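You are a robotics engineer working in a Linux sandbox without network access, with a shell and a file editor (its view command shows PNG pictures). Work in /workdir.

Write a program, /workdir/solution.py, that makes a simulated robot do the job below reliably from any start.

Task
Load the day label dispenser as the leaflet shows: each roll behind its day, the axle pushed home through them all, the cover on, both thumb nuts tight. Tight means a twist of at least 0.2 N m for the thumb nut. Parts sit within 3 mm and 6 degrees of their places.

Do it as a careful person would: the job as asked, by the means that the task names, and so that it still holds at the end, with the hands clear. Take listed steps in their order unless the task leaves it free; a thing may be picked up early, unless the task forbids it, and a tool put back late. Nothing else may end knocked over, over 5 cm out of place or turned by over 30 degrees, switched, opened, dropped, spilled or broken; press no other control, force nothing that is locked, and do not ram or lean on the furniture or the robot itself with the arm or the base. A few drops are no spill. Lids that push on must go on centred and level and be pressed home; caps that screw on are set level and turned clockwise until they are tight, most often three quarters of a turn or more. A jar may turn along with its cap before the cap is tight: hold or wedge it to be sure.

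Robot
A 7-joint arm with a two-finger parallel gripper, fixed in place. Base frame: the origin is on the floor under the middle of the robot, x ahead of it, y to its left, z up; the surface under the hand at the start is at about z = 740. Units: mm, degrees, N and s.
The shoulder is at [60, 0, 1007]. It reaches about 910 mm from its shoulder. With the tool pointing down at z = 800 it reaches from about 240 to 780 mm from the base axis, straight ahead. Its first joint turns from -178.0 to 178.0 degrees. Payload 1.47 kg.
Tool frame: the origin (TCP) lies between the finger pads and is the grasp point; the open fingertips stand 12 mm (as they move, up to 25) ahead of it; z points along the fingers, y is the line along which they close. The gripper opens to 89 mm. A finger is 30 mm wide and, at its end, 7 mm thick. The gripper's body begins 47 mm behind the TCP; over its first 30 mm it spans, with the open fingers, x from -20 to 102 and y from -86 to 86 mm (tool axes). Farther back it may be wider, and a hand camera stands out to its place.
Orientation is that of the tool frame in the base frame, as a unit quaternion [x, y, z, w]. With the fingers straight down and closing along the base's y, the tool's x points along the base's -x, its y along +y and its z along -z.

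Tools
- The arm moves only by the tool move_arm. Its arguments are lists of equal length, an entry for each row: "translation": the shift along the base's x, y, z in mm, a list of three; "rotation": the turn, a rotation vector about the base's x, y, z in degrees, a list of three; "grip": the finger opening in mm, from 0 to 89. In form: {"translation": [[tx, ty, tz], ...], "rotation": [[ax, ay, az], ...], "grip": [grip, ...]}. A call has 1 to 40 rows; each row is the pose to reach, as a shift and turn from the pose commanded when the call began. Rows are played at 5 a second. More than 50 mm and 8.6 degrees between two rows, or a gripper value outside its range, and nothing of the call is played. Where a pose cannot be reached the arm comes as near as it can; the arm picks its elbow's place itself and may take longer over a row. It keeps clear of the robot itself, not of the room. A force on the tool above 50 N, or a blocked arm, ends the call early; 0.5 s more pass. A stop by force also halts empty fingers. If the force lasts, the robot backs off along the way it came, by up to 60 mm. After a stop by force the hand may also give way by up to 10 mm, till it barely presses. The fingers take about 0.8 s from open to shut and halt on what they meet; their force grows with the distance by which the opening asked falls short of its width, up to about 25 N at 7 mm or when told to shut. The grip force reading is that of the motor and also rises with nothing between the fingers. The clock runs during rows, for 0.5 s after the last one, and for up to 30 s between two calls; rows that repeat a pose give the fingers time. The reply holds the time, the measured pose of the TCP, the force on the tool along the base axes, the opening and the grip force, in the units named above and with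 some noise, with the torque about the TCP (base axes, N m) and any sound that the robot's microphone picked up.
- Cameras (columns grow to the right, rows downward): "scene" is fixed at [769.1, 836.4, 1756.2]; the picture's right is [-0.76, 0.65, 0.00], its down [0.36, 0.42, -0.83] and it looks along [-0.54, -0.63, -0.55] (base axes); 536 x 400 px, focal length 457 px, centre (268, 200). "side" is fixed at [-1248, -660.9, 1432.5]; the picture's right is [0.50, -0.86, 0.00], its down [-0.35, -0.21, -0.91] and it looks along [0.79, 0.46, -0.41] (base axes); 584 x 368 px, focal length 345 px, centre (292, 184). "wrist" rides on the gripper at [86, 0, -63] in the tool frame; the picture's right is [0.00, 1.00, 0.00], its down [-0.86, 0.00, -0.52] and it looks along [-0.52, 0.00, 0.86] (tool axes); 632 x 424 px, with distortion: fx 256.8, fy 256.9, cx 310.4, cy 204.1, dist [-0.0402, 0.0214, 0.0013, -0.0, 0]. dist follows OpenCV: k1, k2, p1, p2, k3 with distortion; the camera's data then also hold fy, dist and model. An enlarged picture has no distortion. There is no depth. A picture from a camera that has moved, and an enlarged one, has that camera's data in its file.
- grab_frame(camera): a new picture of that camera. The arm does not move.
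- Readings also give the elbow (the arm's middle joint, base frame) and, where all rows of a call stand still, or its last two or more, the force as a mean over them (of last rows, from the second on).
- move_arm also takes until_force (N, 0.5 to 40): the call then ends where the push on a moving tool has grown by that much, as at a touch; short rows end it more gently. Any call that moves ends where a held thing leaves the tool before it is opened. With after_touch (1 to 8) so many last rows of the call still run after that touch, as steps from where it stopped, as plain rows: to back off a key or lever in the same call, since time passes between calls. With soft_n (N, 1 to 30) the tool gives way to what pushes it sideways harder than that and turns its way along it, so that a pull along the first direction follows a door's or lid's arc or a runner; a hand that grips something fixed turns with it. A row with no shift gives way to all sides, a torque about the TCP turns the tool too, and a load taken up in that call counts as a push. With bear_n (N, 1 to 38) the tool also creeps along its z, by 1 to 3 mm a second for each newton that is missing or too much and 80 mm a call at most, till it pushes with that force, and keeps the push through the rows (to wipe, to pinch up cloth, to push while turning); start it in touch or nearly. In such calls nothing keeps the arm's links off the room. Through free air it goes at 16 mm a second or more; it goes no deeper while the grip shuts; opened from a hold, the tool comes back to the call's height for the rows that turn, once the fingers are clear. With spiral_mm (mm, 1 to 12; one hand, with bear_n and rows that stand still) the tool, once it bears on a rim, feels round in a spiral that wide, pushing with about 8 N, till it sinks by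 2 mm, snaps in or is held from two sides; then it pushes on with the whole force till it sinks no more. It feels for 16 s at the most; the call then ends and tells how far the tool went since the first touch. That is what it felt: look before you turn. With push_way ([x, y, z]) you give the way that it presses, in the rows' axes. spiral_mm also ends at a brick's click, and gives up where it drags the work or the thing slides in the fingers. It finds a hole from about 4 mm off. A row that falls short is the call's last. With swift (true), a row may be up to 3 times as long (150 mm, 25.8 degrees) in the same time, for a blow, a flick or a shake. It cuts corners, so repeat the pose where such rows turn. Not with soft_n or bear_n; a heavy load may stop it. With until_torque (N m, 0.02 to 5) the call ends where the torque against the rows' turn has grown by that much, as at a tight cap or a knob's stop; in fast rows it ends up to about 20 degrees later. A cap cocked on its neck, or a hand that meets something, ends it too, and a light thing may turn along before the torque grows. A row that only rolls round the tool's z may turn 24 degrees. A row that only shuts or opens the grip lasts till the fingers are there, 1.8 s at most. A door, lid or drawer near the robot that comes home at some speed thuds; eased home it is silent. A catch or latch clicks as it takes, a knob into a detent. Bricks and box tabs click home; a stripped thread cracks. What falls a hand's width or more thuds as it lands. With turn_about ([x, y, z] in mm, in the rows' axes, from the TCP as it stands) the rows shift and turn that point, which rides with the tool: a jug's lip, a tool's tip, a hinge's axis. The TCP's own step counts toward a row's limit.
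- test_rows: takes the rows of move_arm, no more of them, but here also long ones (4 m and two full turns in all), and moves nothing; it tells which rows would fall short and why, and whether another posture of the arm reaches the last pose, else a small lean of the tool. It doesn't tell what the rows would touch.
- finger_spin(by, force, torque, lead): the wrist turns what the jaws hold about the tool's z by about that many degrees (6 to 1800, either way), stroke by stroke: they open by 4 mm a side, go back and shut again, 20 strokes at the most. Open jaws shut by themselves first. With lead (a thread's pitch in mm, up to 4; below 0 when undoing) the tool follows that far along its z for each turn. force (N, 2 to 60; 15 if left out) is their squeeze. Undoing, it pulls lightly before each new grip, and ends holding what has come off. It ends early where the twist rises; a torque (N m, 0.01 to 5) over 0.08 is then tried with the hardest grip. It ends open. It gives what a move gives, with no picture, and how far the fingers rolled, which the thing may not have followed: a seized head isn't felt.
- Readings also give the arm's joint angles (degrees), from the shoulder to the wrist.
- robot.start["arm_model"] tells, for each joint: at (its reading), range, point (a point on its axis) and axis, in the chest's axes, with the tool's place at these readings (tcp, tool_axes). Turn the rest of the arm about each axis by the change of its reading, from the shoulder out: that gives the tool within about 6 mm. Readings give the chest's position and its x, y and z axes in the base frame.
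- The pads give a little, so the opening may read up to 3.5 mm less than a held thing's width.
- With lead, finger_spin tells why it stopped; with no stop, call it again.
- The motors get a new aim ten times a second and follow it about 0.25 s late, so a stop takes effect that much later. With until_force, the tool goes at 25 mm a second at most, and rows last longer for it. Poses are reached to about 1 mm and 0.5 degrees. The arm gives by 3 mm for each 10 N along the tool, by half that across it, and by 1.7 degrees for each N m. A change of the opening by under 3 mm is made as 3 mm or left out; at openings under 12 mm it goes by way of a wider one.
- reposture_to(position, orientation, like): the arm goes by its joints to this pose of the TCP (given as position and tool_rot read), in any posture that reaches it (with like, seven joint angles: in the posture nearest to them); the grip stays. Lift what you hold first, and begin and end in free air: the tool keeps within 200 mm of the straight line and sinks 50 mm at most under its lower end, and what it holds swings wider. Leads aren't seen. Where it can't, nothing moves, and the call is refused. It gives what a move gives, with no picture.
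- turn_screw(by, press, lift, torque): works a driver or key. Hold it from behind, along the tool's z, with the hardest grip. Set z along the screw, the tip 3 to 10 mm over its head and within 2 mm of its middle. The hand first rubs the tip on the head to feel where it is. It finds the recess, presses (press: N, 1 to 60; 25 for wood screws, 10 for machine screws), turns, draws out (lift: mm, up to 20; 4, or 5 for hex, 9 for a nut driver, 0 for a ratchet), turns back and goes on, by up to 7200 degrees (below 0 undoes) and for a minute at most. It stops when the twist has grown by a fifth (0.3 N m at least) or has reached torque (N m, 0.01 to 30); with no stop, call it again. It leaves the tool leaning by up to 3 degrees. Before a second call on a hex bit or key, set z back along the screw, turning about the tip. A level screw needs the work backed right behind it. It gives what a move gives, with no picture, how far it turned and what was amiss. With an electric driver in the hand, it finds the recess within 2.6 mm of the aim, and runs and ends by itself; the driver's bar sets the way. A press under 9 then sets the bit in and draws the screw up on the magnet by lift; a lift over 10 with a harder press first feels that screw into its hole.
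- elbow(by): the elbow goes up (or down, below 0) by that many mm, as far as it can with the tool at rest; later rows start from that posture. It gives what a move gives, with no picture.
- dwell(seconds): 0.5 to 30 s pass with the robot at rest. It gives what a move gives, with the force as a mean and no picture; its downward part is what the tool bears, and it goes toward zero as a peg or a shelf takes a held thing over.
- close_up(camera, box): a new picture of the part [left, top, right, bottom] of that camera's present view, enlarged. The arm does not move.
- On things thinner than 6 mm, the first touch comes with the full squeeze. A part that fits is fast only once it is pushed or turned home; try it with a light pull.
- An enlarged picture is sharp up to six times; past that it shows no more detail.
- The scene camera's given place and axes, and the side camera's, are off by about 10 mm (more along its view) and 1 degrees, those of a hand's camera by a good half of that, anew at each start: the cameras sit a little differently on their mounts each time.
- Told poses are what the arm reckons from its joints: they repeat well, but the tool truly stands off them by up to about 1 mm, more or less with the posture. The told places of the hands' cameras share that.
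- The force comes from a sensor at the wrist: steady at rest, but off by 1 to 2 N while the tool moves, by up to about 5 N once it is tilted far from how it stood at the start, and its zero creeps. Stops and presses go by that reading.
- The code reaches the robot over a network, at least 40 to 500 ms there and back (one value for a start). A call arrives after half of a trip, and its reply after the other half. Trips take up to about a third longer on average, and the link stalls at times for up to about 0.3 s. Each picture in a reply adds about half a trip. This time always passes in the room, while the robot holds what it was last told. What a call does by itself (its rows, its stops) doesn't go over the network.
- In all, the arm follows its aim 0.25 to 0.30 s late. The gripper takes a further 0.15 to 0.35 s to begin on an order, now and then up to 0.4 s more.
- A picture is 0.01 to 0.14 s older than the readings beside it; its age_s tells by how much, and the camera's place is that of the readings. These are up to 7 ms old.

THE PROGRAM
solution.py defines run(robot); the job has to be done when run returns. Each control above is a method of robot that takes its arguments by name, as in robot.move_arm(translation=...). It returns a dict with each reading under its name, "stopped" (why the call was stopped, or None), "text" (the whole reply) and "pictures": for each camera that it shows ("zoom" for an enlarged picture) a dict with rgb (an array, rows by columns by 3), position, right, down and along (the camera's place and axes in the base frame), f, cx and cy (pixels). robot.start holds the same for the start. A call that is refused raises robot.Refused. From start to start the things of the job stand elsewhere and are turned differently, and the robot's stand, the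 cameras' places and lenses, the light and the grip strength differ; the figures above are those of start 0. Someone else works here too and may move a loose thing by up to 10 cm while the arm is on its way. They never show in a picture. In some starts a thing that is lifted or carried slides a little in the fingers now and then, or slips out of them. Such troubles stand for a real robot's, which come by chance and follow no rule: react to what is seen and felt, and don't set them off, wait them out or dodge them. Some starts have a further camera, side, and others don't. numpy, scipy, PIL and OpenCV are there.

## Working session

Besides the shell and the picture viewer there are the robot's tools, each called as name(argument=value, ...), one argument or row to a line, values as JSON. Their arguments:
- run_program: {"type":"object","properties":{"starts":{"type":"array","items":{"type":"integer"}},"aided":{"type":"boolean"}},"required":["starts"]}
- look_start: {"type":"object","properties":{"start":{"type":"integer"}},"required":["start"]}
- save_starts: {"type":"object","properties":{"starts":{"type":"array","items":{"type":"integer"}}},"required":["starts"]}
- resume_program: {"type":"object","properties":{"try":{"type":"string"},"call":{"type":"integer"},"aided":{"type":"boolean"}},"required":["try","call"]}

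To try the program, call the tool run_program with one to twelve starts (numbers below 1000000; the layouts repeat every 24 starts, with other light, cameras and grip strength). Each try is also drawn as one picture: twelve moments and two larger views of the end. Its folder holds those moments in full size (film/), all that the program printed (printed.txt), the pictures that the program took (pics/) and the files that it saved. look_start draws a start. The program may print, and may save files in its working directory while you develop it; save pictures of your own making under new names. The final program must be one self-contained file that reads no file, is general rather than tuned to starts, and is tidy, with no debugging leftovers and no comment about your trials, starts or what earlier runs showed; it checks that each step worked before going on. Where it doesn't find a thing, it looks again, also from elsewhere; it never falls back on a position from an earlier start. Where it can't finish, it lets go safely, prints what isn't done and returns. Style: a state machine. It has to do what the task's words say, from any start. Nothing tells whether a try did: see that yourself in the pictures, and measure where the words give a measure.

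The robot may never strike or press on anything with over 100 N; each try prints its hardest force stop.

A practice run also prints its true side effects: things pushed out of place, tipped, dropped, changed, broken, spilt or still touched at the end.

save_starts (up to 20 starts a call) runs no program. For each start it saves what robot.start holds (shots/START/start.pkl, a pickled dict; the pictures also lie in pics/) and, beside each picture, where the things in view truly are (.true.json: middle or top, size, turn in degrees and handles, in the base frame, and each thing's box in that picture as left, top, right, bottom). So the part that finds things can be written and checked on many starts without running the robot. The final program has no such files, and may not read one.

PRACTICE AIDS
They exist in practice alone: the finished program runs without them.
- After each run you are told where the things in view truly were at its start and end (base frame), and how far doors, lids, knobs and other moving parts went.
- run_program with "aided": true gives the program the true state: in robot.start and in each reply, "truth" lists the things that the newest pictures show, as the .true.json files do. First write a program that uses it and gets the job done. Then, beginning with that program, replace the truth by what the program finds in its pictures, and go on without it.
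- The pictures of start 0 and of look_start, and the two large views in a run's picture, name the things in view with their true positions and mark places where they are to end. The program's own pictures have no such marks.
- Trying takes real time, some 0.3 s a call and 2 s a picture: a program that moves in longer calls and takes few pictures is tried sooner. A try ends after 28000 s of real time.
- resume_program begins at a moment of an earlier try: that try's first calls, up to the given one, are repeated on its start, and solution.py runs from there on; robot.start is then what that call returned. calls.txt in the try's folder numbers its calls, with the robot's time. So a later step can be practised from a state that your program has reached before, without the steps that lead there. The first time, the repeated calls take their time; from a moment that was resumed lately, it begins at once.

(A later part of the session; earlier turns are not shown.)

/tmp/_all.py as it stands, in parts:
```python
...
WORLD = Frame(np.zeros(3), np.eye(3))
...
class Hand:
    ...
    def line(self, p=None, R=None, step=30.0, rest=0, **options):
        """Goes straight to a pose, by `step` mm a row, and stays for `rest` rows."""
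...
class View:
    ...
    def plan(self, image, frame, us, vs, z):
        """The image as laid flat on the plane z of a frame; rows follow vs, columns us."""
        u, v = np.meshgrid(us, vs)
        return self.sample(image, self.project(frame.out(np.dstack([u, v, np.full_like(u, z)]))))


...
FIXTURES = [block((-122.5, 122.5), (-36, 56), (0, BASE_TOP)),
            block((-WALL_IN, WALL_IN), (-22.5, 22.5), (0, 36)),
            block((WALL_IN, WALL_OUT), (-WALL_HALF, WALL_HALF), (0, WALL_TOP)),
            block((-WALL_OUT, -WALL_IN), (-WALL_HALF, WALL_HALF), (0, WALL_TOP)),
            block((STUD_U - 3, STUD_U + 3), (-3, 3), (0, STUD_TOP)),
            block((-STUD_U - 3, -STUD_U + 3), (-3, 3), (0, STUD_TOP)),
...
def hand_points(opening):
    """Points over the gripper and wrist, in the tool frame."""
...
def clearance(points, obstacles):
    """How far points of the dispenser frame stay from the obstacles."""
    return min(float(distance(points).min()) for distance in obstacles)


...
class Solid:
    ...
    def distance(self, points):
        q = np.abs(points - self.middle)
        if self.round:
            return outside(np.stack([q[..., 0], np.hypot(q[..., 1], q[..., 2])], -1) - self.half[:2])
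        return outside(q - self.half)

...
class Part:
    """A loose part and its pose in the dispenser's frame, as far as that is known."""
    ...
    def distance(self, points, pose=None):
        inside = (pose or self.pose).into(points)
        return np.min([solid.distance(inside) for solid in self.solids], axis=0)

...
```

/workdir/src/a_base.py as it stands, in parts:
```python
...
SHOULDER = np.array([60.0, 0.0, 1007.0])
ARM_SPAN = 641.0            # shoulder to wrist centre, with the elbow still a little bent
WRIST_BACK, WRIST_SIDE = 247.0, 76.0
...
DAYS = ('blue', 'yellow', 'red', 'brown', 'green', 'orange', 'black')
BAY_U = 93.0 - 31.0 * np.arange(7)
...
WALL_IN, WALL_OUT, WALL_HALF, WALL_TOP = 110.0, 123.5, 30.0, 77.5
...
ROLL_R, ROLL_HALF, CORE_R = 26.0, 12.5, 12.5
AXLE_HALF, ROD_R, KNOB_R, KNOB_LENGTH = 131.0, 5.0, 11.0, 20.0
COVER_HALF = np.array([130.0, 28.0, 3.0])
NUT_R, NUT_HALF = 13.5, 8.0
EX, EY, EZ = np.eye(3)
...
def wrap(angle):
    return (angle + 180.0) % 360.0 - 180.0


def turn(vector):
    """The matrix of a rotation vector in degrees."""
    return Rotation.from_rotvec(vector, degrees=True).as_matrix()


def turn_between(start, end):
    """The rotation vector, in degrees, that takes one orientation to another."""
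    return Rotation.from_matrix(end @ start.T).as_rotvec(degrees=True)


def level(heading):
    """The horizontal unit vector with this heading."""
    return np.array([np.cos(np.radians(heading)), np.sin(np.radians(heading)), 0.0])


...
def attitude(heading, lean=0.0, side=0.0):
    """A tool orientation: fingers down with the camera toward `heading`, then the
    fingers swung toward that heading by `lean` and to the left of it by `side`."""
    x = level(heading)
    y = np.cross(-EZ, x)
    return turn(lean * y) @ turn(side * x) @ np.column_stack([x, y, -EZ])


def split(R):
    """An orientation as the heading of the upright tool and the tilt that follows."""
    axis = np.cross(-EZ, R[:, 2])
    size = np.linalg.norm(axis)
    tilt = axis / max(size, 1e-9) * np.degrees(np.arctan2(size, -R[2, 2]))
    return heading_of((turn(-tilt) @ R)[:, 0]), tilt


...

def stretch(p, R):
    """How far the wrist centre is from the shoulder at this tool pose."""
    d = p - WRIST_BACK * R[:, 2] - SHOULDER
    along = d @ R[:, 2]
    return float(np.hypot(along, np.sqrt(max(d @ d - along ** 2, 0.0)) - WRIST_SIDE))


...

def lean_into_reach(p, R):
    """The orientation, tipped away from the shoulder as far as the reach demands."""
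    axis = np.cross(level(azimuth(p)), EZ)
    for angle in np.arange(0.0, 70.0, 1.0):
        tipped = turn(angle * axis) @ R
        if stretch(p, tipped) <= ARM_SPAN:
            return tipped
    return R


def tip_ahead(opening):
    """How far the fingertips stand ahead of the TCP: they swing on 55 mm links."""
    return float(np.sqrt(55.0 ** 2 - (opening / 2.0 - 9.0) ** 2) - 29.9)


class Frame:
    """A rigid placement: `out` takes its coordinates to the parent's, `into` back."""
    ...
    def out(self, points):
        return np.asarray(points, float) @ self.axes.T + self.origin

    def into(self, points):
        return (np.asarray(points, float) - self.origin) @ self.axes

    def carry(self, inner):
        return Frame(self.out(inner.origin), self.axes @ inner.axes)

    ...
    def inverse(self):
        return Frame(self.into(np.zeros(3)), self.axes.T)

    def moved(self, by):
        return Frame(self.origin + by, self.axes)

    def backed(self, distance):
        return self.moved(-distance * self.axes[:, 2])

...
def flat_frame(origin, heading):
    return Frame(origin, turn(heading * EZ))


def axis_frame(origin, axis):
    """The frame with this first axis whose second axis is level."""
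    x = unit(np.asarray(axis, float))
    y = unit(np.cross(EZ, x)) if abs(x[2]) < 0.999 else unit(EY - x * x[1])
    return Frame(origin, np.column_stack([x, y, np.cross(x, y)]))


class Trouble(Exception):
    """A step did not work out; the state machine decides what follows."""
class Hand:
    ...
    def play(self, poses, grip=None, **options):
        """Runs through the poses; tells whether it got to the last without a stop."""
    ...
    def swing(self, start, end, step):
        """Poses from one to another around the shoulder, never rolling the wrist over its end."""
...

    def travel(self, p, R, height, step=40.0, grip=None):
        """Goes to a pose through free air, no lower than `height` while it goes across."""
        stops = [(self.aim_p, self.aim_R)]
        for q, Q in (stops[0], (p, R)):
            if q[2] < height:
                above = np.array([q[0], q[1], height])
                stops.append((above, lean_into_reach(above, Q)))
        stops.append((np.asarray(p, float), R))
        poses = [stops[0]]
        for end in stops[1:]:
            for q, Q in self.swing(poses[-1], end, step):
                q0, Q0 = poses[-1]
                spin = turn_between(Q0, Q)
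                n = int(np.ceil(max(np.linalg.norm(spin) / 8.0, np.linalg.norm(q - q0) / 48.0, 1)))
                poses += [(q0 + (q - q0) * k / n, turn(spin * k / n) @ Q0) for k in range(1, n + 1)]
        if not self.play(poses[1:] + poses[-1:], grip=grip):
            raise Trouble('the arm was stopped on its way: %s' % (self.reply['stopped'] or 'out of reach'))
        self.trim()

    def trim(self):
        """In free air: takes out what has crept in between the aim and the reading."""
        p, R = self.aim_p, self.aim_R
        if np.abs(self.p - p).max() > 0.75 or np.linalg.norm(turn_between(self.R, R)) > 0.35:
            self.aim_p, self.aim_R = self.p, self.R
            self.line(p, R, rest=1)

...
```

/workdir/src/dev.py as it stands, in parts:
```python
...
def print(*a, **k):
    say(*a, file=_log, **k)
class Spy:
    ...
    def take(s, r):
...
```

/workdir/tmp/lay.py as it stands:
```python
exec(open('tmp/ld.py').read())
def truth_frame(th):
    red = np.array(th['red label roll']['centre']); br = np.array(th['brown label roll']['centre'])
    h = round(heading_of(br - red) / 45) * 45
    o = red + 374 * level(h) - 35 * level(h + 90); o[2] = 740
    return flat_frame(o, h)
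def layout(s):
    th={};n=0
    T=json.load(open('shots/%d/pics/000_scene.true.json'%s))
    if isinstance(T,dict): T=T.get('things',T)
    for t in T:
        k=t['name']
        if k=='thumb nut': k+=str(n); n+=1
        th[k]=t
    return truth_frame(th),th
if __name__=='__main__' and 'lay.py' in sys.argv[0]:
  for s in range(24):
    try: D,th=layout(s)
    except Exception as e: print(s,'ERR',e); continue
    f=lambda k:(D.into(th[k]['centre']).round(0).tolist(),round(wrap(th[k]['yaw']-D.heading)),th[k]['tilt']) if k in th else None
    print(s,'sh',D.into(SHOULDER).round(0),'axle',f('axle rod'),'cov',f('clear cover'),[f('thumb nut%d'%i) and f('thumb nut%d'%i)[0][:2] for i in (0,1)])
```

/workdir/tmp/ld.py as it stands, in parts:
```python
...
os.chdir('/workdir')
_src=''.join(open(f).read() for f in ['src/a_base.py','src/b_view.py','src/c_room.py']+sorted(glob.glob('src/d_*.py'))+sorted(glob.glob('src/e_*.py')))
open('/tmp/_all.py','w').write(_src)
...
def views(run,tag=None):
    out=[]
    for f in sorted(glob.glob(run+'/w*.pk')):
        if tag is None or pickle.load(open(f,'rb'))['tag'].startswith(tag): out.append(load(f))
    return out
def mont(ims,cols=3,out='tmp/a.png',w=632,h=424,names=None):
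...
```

```bash
cd /workdir && python3 - <<'E'
s=open('src/a_base.py').read()
old=s[s.index("def stretch(p, R):"):s.index("def lean_into_reach")]
new='''def from_shoulder(p, R):
    """The way from the shoulder to the TCP in tool axes; poses may be stacked."""
    return np.moveaxis(np.einsum('...i,...ij->...j', p - SHOULDER, R), -1, 0)


def stretch(p, R):
    """How far the wrist centre is from the shoulder at this tool pose."""
    x, y, z = from_shoulder(p, R)
    return np.hypot(z - WRIST_BACK, np.hypot(x, y) - WRIST_SIDE)


def wrist_roll(p, R):
    """Roughly the last joint's angle: zero with the camera facing away from the shoulder."""
    x, y, _ = from_shoulder(p, R)
    return np.degrees(np.arctan2(y, x))


def in_reach(p, R, margin=0.0):
    x, y, _ = from_shoulder(p, R)
    span = stretch(p, R)
    return (span > 300.0) & (span < ARM_SPAN - margin) & (np.abs(wrist_roll(p, R)) < 155.0) & (np.hypot(x, y) > 170.0)


'''
s=s.replace(old,new)
old=s[s.index("    def travel(self"):s.index("    def trim(self)")]
new='''    def route(self, p, R, height, step=40.0):
        """The way to a pose, no lower than `height` while it goes across: its rise, crossing and descent."""
        ends = [(self.aim_p, self.aim_R), (np.asarray(p, float), R)]
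        above = [np.array([q[0], q[1], max(q[2], height)]) for q, _ in ends]
        stops = [ends[0]] + [(q, lean_into_reach(q, Q)) for q, (_, Q) in zip(above, ends)] + [ends[1]]
        legs = []
        for start, end in zip(stops, stops[1:]):
            poses = [start]
            for q, Q in self.swing(start, end, step):
                q0, Q0 = poses[-1]
                spin = turn_between(Q0, Q)
                n = int(np.ceil(max(np.linalg.norm(spin) / 8.0, np.linalg.norm(q - q0) / 48.0, 1)))
                poses += [(q0 + (q - q0) * k / n, turn(spin * k / n) @ Q0) for k in range(1, n + 1)]
            legs.append(poses[1:])
        return legs

    def travel(self, legs, grip=None):
        if not self.play(sum(legs, []), grip=grip):
            raise Trouble('the arm was stopped on its way: %s' % (self.reply['stopped'] or 'out of reach'))
        self.trim()

'''
s=s.replace(old,new)
open('src/a_base.py','w').write(s)
E
cat > src/e_grips.py <<'E'


WIDTH = {'roll': 2 * ROLL_R, 'axle': 2 * ROD_R, 'cover': 2 * COVER_HALF[1], 'nut': 2 * NUT_R}
SLACK = {'roll': 12.0, 'axle': 14.0, 'cover': 8.0, 'nut': 12.0}
NUT_UPRIGHT = axis_frame(np.zeros(3), EZ).inverse()


def pinch(x, bottom, heading, lean, width):
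    """The tool with its fingertips over x and their lowest corner at the height `bottom`."""
    tips = Frame([x, 0.0, bottom + 15.0 * abs(np.sin(np.radians(lean)))], attitude(heading, lean))
    return tips.backed(tip_ahead(width))


def nut_pinch(heading, lean):
    """A grip on an upright nut; a leaning one has a corner of the pads at the nut's axis."""
    ahead = 12.0 * np.clip(lean / 35.0, -1.0, 1.0) * np.cos(np.radians(lean))
    return flat_frame(np.zeros(3), heading).carry(pinch(ahead, 3.0 - NUT_HALF, 0.0, lean, WIDTH['nut']))


def grips(kind, anywhere=False):
    """The ways to hold a part, as (cost, the tool in the part's frame)."""
    width = WIDTH[kind]
    if kind == 'roll':
        return [(0.5 * abs(x) + heading / 60.0, pinch(x, -11.0, heading, lean, width)) for heading in (0, 180)
                for lean in (0, 8, 16, 24, 32, 45, -8, -16, -24, -32, -45) for x in (0, 2, -2, 4, -4, 7, -7)]
    if kind == 'axle':
        places = (-72, -80, -64, -88) + ((-48, -24, 0, 24) if anywhere else ())
        return [(0.2 * abs(x + 72) + heading / 30.0, pinch(x, -6.0, heading, lean, width)) for heading in (0, 180)
                for lean in (0, 8, 16, 24, 32, 40, -8, -16, -24) for x in places]
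    if kind == 'cover':
        return [(0.15 * abs(x - 45 * side) + 0.1 * abs(x), pinch(x, bottom, 90 - 90 * side, lean, width))
                for side in (1, -1) for lean in (0, 7, 14, 21, 28, 35, -7, -14) for x in range(-75, 76, 15)
                for bottom in (-7.0, -1.8)]
    return [(0.0, NUT_UPRIGHT.carry(nut_pinch(0.0, lean))) for lean in range(-45, 61, 5)]


def alike(kind):
    """The turns that leave a part looking the same, as (costs, matrices)."""
    if kind == 'cover':
        return np.array([0.0, 60.0]), np.array([np.eye(3), turn(180.0 * EZ)])
    spins = turn(np.outer(np.arange(-180.0, 180.0, 5.0), EX))
    if kind == 'axle':
        return np.zeros(len(spins)), spins
    return np.repeat([0.0, 60.0], len(spins)), np.vstack([spins, turn(180.0 * EZ) @ spins])


class Spot:
    """A pose at which a part is taken or left, with what stands around it."""

    def __init__(self, room, kind, pose, obstacles, ways):
        self.room, self.kind, self.pose, self.ways = room, kind, pose, ways
        self.obstacles = [distance for distance in obstacles if distance(pose.origin[None])[0] < 420.0]
        self.costs, turns = alike(kind)
        self.axes = pose.axes @ turns
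        self.points = hand_points(WIDTH[kind] + SLACK[kind])

    def tools(self, grip):
        """The tool poses within reach that give this grip here, the most upright first."""
        p, R = self.pose.origin + self.axes @ grip.origin, self.axes @ grip.axes
        tilt = np.degrees(np.arccos(np.clip(-R[:, 2, 2], -1.0, 1.0)))
        axes = self.room.axes @ R
        good = tilt < 62.0
        for way in [np.zeros(3)] + self.ways:
            good &= in_reach(self.room.out(p + way), axes, 1.0)
        cost = self.costs + tilt + 0.03 * np.abs(wrist_roll(self.room.out(p), axes))
        return [(cost[i], Frame(p[i], R[i])) for i in np.argsort(cost) if good[i]][:8]

    def best(self, tools, limit):
        """The best of these tool poses, with tight room counted against it: (cost, pose)."""
        best = (limit, None)
        for cost, tool in tools:
            if cost >= best[0]:
                break
            gap = min(clearance(tool.moved(way).out(self.points), self.obstacles) for way in (0.0, 0.4 * self.ways[0]))
            if gap > 0.3:
                best = min(best, (cost + 6.0 * max(0.0, 3.0 - gap) ** 2, tool), key=lambda option: option[0])
        return best


def plan_grip(choices, take, leave):
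    """The best grip that works at both spots: (tool where the part is taken, tool where it is left)."""
    options = [(cost, take.tools(grip), leave.tools(grip)) for cost, grip in choices]
    options = [(cost + first[0][0] + last[0][0], cost, first, last) for cost, first, last in options if first and last]
    best = (400.0, None)
    for least, cost, first, last in sorted(options, key=lambda option: option[0]):
        if least >= best[0]:
            break
        take_cost, take_tool = take.best(first, best[0] - cost - last[0][0])
        if take_tool is not None:
            leave_cost, leave_tool = leave.best(last, best[0] - cost - take_cost)
            if leave_tool is not None:
                best = (cost + take_cost + leave_cost, (take_tool, leave_tool))
    return best[1]
E
cat > tmp/t_plan.py <<'E'
exec(open('tmp/lay.py').read())
def desc(t):
    h,tilt=split(t.axes); x=level(h); return 'p%s h%.0f lean%.0f side%.0f'%(t.origin.round(0).astype(int).tolist(),h,tilt@np.cross(-EZ,x),tilt@x)
for s in map(int,sys.argv[1:]):
    D,th=layout(s); P=[]
    for n in DAYS:
        p=Part('roll',n); p.pose=axis_frame(D.into(th[n+' label roll']['centre']),EX); P.append(p)
    t=th['axle rod']; a=Part('axle','axle'); c=D.into(t['centre']); a.pose=axis_frame(c,level(t['yaw']+180-D.heading)-0.023*EZ*(c[2]<12)); P.append(a)
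    t=th['clear cover']; a=Part('cover','cover'); a.pose=flat_frame(D.into(t['centre']),wrap(2*(t['yaw']-D.heading))/2); P.append(a)
    for i in (0,1):
        a=Part('nut','nut%d'%i); a.pose=axis_frame(D.into(th['thumb nut%d'%i]['centre']),EZ); P.append(a)
    seats=[axis_frame([u,0,46],EX) for u in BAY_U]+[axis_frame([-WALL_OUT-131-10,0,46],EX),flat_frame([0,0,81],0),axis_frame([117,0,92],EZ),axis_frame([-117,0,92],EZ)]
    print('start',s)
    for p,seat in zip(P,seats):
        obs=FIXTURES+[q.distance for q in P if q is not p]
        t0=time.time()
        ways={'roll':[84*EZ],'axle':[190*EX,60*EZ],'cover':[26*EZ],'nut':[22*EZ]}[p.kind]
        r=plan_grip(grips(p.kind),Spot(D,p.kind,p.pose,obs,[60*EZ]),Spot(D,p.kind,seat,obs,ways))
        if p.kind!='roll' or s<3 or s==6 or r is None:
            print('  ',p.name.ljust(7),'%.1fs'%(time.time()-t0),r and (desc(r[0]),desc(r[1]),p.pose.into(r[0].origin).round(0),'clear %.1f'%clearance(r[0].out(hand_points(WIDTH[p.kind]+SLACK[p.kind])),obs)))
        p.pose=seat if p.kind!='axle' else axis_frame([-12.5,0,46],EX)
E
python3 tmp/t_plan.py 0 1 6; python3 tmp/t_plan.py 2 3 4 5 7 8 9 10 11 12 13 14 15 16 17 18 19 20 21 22 23 | grep -v "nut1\|^$" | grep "start\|axle\|cover\|None"
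```

```text
start 0
   blue    0.1s ('p[-318, 34, 41] h0 lean0 side0', 'p[93, 0, 57] h0 lean0 side0', array([ 0.,  0., 11.]), 'clear 10.6')
   yellow  0.1s ('p[-234, -51, 41] h0 lean0 side0', 'p[62, 0, 57] h0 lean0 side0', array([ 0.,  0., 11.]), 'clear 11.1')
   red     0.1s ('p[-374, 35, 41] h0 lean0 side0', 'p[31, 0, 57] h0 lean0 side0', array([ 0.,  0., 11.]), 'clear 10.1')
   brown   0.1s ('p[-206, 34, 41] h0 lean0 side0', 'p[0, 0, 57] h0 lean0 side0', array([ 0.,  0., 11.]), 'clear 10.6')
   green   0.1s ('p[-346, -49, 41] h0 lean0 side-10', 'p[-31, 0, 57] h0 lean0 side0', array([ 0.,  2., 11.]), 'clear 7.0')
   orange  0.1s ('p[-262, 35, 41] h0 lean0 side0', 'p[-62, 0, 57] h0 lean0 side0', array([ 0.,  0., 11.]), 'clear 10.1')
   black   0.1s ('p[-291, -51, 41] h0 lean0 side0', 'p[-93, 0, 57] h0 lean0 side0', array([ 0.,  0., 11.]), 'clear 11.1')
   axle    0.1s ('p[-93, 209, 29] h-1 lean-1 side0', 'p[-336, 0, 65] h0 lean0 side0', array([-72.,   0.,  19.]), 'clear 3.7')
   cover   0.1s ('p[-46, -102, 30] h180 lean0 side0', 'p[-45, 0, 96] h180 lean0 side0', array([-45.,   0.,  15.]), 'clear 4.4')
   nut0    0.0s ('p[-197, 186, 28] h-125 lean0 side0', 'p[117, 0, 112] h-85 lean0 side0', array([20.,  0.,  0.]), 'clear 4.3')
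   nut1    0.0s ('p[-322, 104, 28] h-130 lean0 side0', 'p[-117, 0, 112] h-110 lean0 side0', array([20.,  0.,  0.]), 'clear 4.3')
start 1
   blue    0.1s ('p[-318, 35, 41] h0 lean0 side0', 'p[93, 0, 57] h0 lean0 side0', array([ 0.,  0., 11.]), 'clear 10.1')
   yellow  0.1s ('p[-234, -51, 41] h0 lean0 side0', 'p[62, 0, 57] h0 lean0 side0', array([ 0.,  0., 11.]), 'clear 10.9')
   red     0.1s ('p[-374, 35, 41] h0 lean0 side0', 'p[31, 0, 57] h0 lean0 side0', array([ 0.,  0., 11.]), 'clear 10.1')
   brown   0.1s ('p[-206, 35, 41] h0 lean0 side0', 'p[0, 0, 57] h0 lean0 side0', array([ 0.,  0., 11.]), 'clear 10.1')
   green   0.1s ('p[-346, -51, 41] h0 lean0 side0', 'p[-31, 0, 57] h0 lean0 side0', array([ 0.,  0., 11.]), 'clear 10.9')
   orange  0.1s ('p[-262, 35, 41] h0 lean0 side0', 'p[-62, 0, 57] h0 lean0 side0', array([ 0.,  0., 11.]), 'clear 10.1')
   black   0.1s ('p[-290, -51, 41] h0 lean0 side0', 'p[-93, 0, 57] h0 lean0 side0', array([ 0.,  0., 11.]), 'clear 10.9')
   axle    1.4s ('p[-47, 128, 30] h112 lean-9 side-0', 'p[-325, 0, 67] h0 lean-8 side0', array([-61.,  -0.,  21.]), 'clear 2.3')
   cover   0.1s ('p[38, -95, 30] h-169 lean0 side0', 'p[-45, 0, 96] h180 lean0 side0', array([-45.,  -0.,  15.]), 'clear 8.9')
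   nut0    0.0s ('p[-240, 132, 28] h-125 lean0 side0', 'p[117, 0, 112] h-80 lean0 side0', array([20.,  0.,  0.]), 'clear 4.3')
   nut1    0.0s ('p[-207, 225, 28] h-125 lean0 side0', 'p[-117, 0, 112] h-105 lean0 side0', array([20.,  0.,  0.]), 'clear 4.3')
start 6
   blue    0.1s ('p[-327, 39, 45] h3 lean23 side-15', 'p[84, -4, 61] h-3 lean23 side15', array([-9.,  4., 15.]), 'clear 5.6')
   yellow  0.1s ('p[-244, -51, 45] h0 lean16 side0', 'p[52, -3, 60] h-1 lean16 side10', array([-10.,   0.,  15.]), 'clear 10.8')
   red     0.1s ('p[-384, 38, 43] h1 lean8 side-15', 'p[21, -3, 59] h-1 lean8 side15', array([-10.,   3.,  13.]), 'clear 5.7')
   brown   0.1s ('p[-209, 35, 43] h0 lean8 side0', 'p[-3, 0, 59] h0 lean8 side0', array([-3.,  0., 13.]), 'clear 10.1')
   green   0.1s ('p[-346, -51, 41] h0 lean0 side0', 'p[-31, 0, 57] h0 lean0 side0', array([ 0.,  0., 11.]), 'clear 10.9')
   orange  0.1s ('p[-262, 35, 41] h0 lean0 side0', 'p[-62, 0, 57] h0 lean0 side0', array([ 0.,  0., 11.]), 'clear 10.1')
   black   0.1s ('p[-290, -51, 41] h0 lean0 side0', 'p[-93, 0, 57] h0 lean0 side0', array([ 0.,  0., 11.]), 'clear 10.9')
   axle    0.0s ('p[-168, 180, 29] h-7 lean-1 side-0', 'p[-336, 0, 65] h0 lean0 side0', array([-72.,  -0.,  19.]), 'clear 3.7')
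   cover   0.1s ('p[-49, -102, 30] h-1 lean0 side0', 'p[-30, 0, 96] h0 lean0 side0', array([-30.,   0.,  15.]), 'clear 4.0')
   nut0    0.0s ('p[-268, 122, 32] h30 lean35 side-0', 'p[113, -1, 116] h10 lean35 side0', array([24., -2.,  4.]), 'clear 4.2')
   nut1    0.0s ('p[-289, 218, 28] h40 lean0 side0', 'p[-117, 0, 112] h15 lean0 side0', array([20.,  0.,  0.]), 'clear 4.3')
start 2
   axle    0.2s ('p[19, 131, 28] h-87 lean1 side0', 'p[-328, 0, 65] h180 lean0 side0', array([-64.,  -0.,  19.]), 'clear 3.6')
   cover   6.4s None
start 3
   axle    0.0s ('p[-154, 180, 29] h-0 lean-1 side-0', 'p[-336, 0, 65] h0 lean0 side0', array([-72.,  -0.,  19.]), 'clear 3.7')
   cover   0.1s ('p[31, -83, 35] h179 lean0 side0', 'p[-45, 0, 101] h180 lean0 side0', array([-45.,   0.,  20.]), 'clear 3.9')
start 4
   axle    4.2s ('p[-111, 101, 40] h0 lean32 side0', 'p[-366, 0, 69] h0 lean32 side0', array([-101.,   -0.,   23.]), 'clear 3.7')
   cover   0.1s ('p[102, -92, 30] h5 lean0 side0', 'p[30, 0, 96] h0 lean0 side0', array([30.,  0., 15.]), 'clear 4.2')
start 5
   axle    0.1s ('p[46, 169, 29] h-116 lean1 side-0', 'p[-336, 0, 65] h180 lean0 side0', array([-72.,   0.,  19.]), 'clear 3.7')
   cover   0.1s ('p[166, -72, 27] h7 lean0 side0', 'p[45, 0, 96] h0 lean0 side0', array([45.,  0., 15.]), 'clear 7.2')
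start 7
   axle    0.4s ('p[5, 216, 30] h-142 lean-9 side-5', 'p[-333, 0, 67] h0 lean-8 side0', array([-69.,   2.,  21.]), 'clear 2.1')
   cover   0.1s ('p[45, -102, 30] h0 lean0 side0', 'p[45, 0, 96] h0 lean0 side0', array([45.,  0., 15.]), 'clear 4.6')
start 8
   axle    0.0s ('p[-109, 159, 30] h-27 lean-1 side0', 'p[-336, 0, 65] h0 lean0 side0', array([-72.,   0.,  19.]), 'clear 4.7')
   cover   6.0s None
start 9
   axle    4.7s ('p[-111, 101, 40] h0 lean32 side0', 'p[-366, 8, 68] h6 lean31 side-21', array([-101.,   -0.,   23.]), 'clear 3.7')
   cover   0.1s ('p[-6, -90, 30] h-179 lean0 side0', 'p[-45, 0, 96] h180 lean0 side0', array([-45.,  -0.,  15.]), 'clear 6.9')
start 10
   axle    0.1s ('p[-117, 102, 29] h31 lean-1 side0', 'p[-336, 0, 65] h0 lean0 side0', array([-72.,   0.,  19.]), 'clear 3.7')
   cover   0.1s ('p[-45, -102, 30] h180 lean0 side0', 'p[-45, 0, 96] h180 lean0 side0', array([-45.,   0.,  15.]), 'clear 4.6')
start 11
   axle    0.1s ('p[-107, 201, 29] h162 lean-1 side-5', 'p[-344, 0, 65] h0 lean0 side0', array([-80.,   2.,  19.]), 'clear 2.3')
   cover   0.2s ('p[10, -90, 30] h180 lean0 side0', 'p[-45, 0, 96] h180 lean0 side0', array([-45.,   0.,  15.]), 'clear 7.2')
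start 12
   axle    0.0s ('p[-244, 197, 29] h-14 lean-1 side-0', 'p[-336, 0, 65] h0 lean0 side0', array([-72.,  -0.,  19.]), 'clear 3.7')
   cover   3.0s ('p[-111, -110, 37] h178 lean-7 side-0', 'p[-78, 0, 103] h180 lean-7 side-0', array([-78.,   0.,  22.]), 'clear 1.0')
start 13
   axle    0.0s ('p[-126, 139, 29] h50 lean-1 side0', 'p[-336, 0, 65] h0 lean0 side0', array([-72.,  -0.,  19.]), 'clear 3.7')
   cover   0.1s ('p[-13, -84, 30] h-3 lean0 side0', 'p[-15, 0, 96] h0 lean0 side0', array([-15.,   0.,  15.]), 'clear 3.4')
start 14
   axle    0.0s None
   cover   2.1s None
start 15
   axle    0.1s ('p[-137, 102, 29] h80 lean-1 side0', 'p[-336, 0, 65] h0 lean0 side0', array([-72.,  -0.,  19.]), 'clear 3.7')
   cover   0.1s ('p[-49, -82, 35] h-2 lean0 side0', 'p[-15, 0, 101] h0 lean0 side0', array([-15.,   0.,  20.]), 'clear 3.3')
start 16
   axle    0.0s ('p[-10, 190, 29] h-142 lean-1 side-0', 'p[-336, 0, 65] h0 lean0 side0', array([-72.,   0.,  19.]), 'clear 3.7')
   cover   0.1s ('p[-3, -100, 30] h-179 lean0 side0', 'p[-45, 0, 96] h180 lean0 side0', array([-45.,  -0.,  15.]), 'clear 5.9')
start 17
   axle    0.1s ('p[-84, 178, 29] h28 lean-1 side-0', 'p[-336, 0, 65] h0 lean0 side0', array([-72.,  -0.,  19.]), 'clear 3.7')
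   cover   0.1s ('p[-46, -97, 30] h-179 lean0 side0', 'p[-45, 0, 96] h180 lean0 side0', array([-45.,  -0.,  15.]), 'clear 8.8')
start 18
   axle    0.1s ('p[171, 164, 29] h171 lean-1 side0', 'p[-336, 0, 65] h0 lean0 side0', array([-72.,   0.,  19.]), 'clear 3.7')
   cover   0.1s ('p[-45, -102, 30] h180 lean0 side0', 'p[-45, 0, 96] h180 lean0 side0', array([-45.,   0.,  15.]), 'clear 4.6')
start 19
   blue    1.5s None
   red     2.7s None
   axle    0.1s ('p[-132, 155, 29] h21 lean-1 side-0', 'p[-336, 0, 65] h0 lean0 side0', array([-72.,  -0.,  19.]), 'clear 3.7')
   cover   0.1s ('p[-15, -86, 30] h2 lean0 side0', 'p[-15, 0, 96] h0 lean0 side0', array([-15.,  -0.,  15.]), 'clear 4.4')
start 20
   blue    0.1s None
   red     0.5s None
   axle    0.1s ('p[-4, 150, 31] h63 lean-1 side-5', 'p[-336, 0, 65] h0 lean0 side0', array([-72.,   2.,  19.]), 'clear 4.1')
   cover   0.1s ('p[-49, -91, 30] h-6 lean0 side0', 'p[-15, 0, 96] h0 lean0 side0', array([-15.,   0.,  15.]), 'clear 7.1')
start 21
   axle    0.3s ('p[-54, 134, 29] h-22 lean-1 side-0', 'p[-352, 0, 65] h0 lean0 side0', array([-88.,  -0.,  19.]), 'clear 2.2')
   cover   0.1s ('p[-46, -85, 30] h178 lean0 side0', 'p[-45, 0, 96] h180 lean0 side0', array([-45.,  -0.,  15.]), 'clear 4.1')
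start 22
   axle    0.0s ('p[-113, 158, 29] h-133 lean1 side0', 'p[-336, 0, 65] h180 lean0 side0', array([-72.,  -0.,  19.]), 'clear 3.7')
   cover   0.1s ('p[-46, -102, 30] h180 lean0 side0', 'p[-45, 0, 96] h180 lean0 side0', array([-45.,   0.,  15.]), 'clear 4.4')
start 23
   axle    2.0s ('p[82, 234, 32] h174 lean15 side-10', 'p[-359, 2, 68] h1 lean16 side-5', array([-95.,   4.,  22.]), 'clear 1.6')
   cover   0.1s ('p[-50, -103, 35] h178 lean0 side0', 'p[-45, 0, 101] h180 lean0 side0', array([-45.,  -0.,  20.]), 'clear 5.9')
```

```bash
cd /workdir && cat > tmp/a.py <<'E'
exec(open('tmp/ld.py').read())
ims=[];names=[]
us=np.arange(-500,400,1.5); vs=np.arange(-400,100,1.5)
for r in sorted(glob.glob('runs/00[67]_*')):
    V=views(r,'survey'); acc=None
    for v in (V[0],V[2]):
        im=np.dstack([v.plan(v.rgb[...,k],WORLD,us,vs,0.0) for k in range(3)])
        acc=im if acc is None else np.where(np.isnan(acc)|((us>-130)[None,:,None]&np.isfinite(im)),im,acc)
    im=np.nan_to_num(acc).astype(np.uint8).copy()
    for y in (-140,-200): cv2.line(im,(0,int((y+400)/1.5)),(600,int((y+400)/1.5)),(255,0,0),1)
    for x in (-200,0,200): cv2.line(im,(int((x+500)/1.5),0),(int((x+500)/1.5),400),(0,0,255),1)
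    ims.append(im); names.append(r)
mont(ims,cols=3,w=600,h=334,names=names)
E
python3 tmp/a.py
```

```text
(no output)
```

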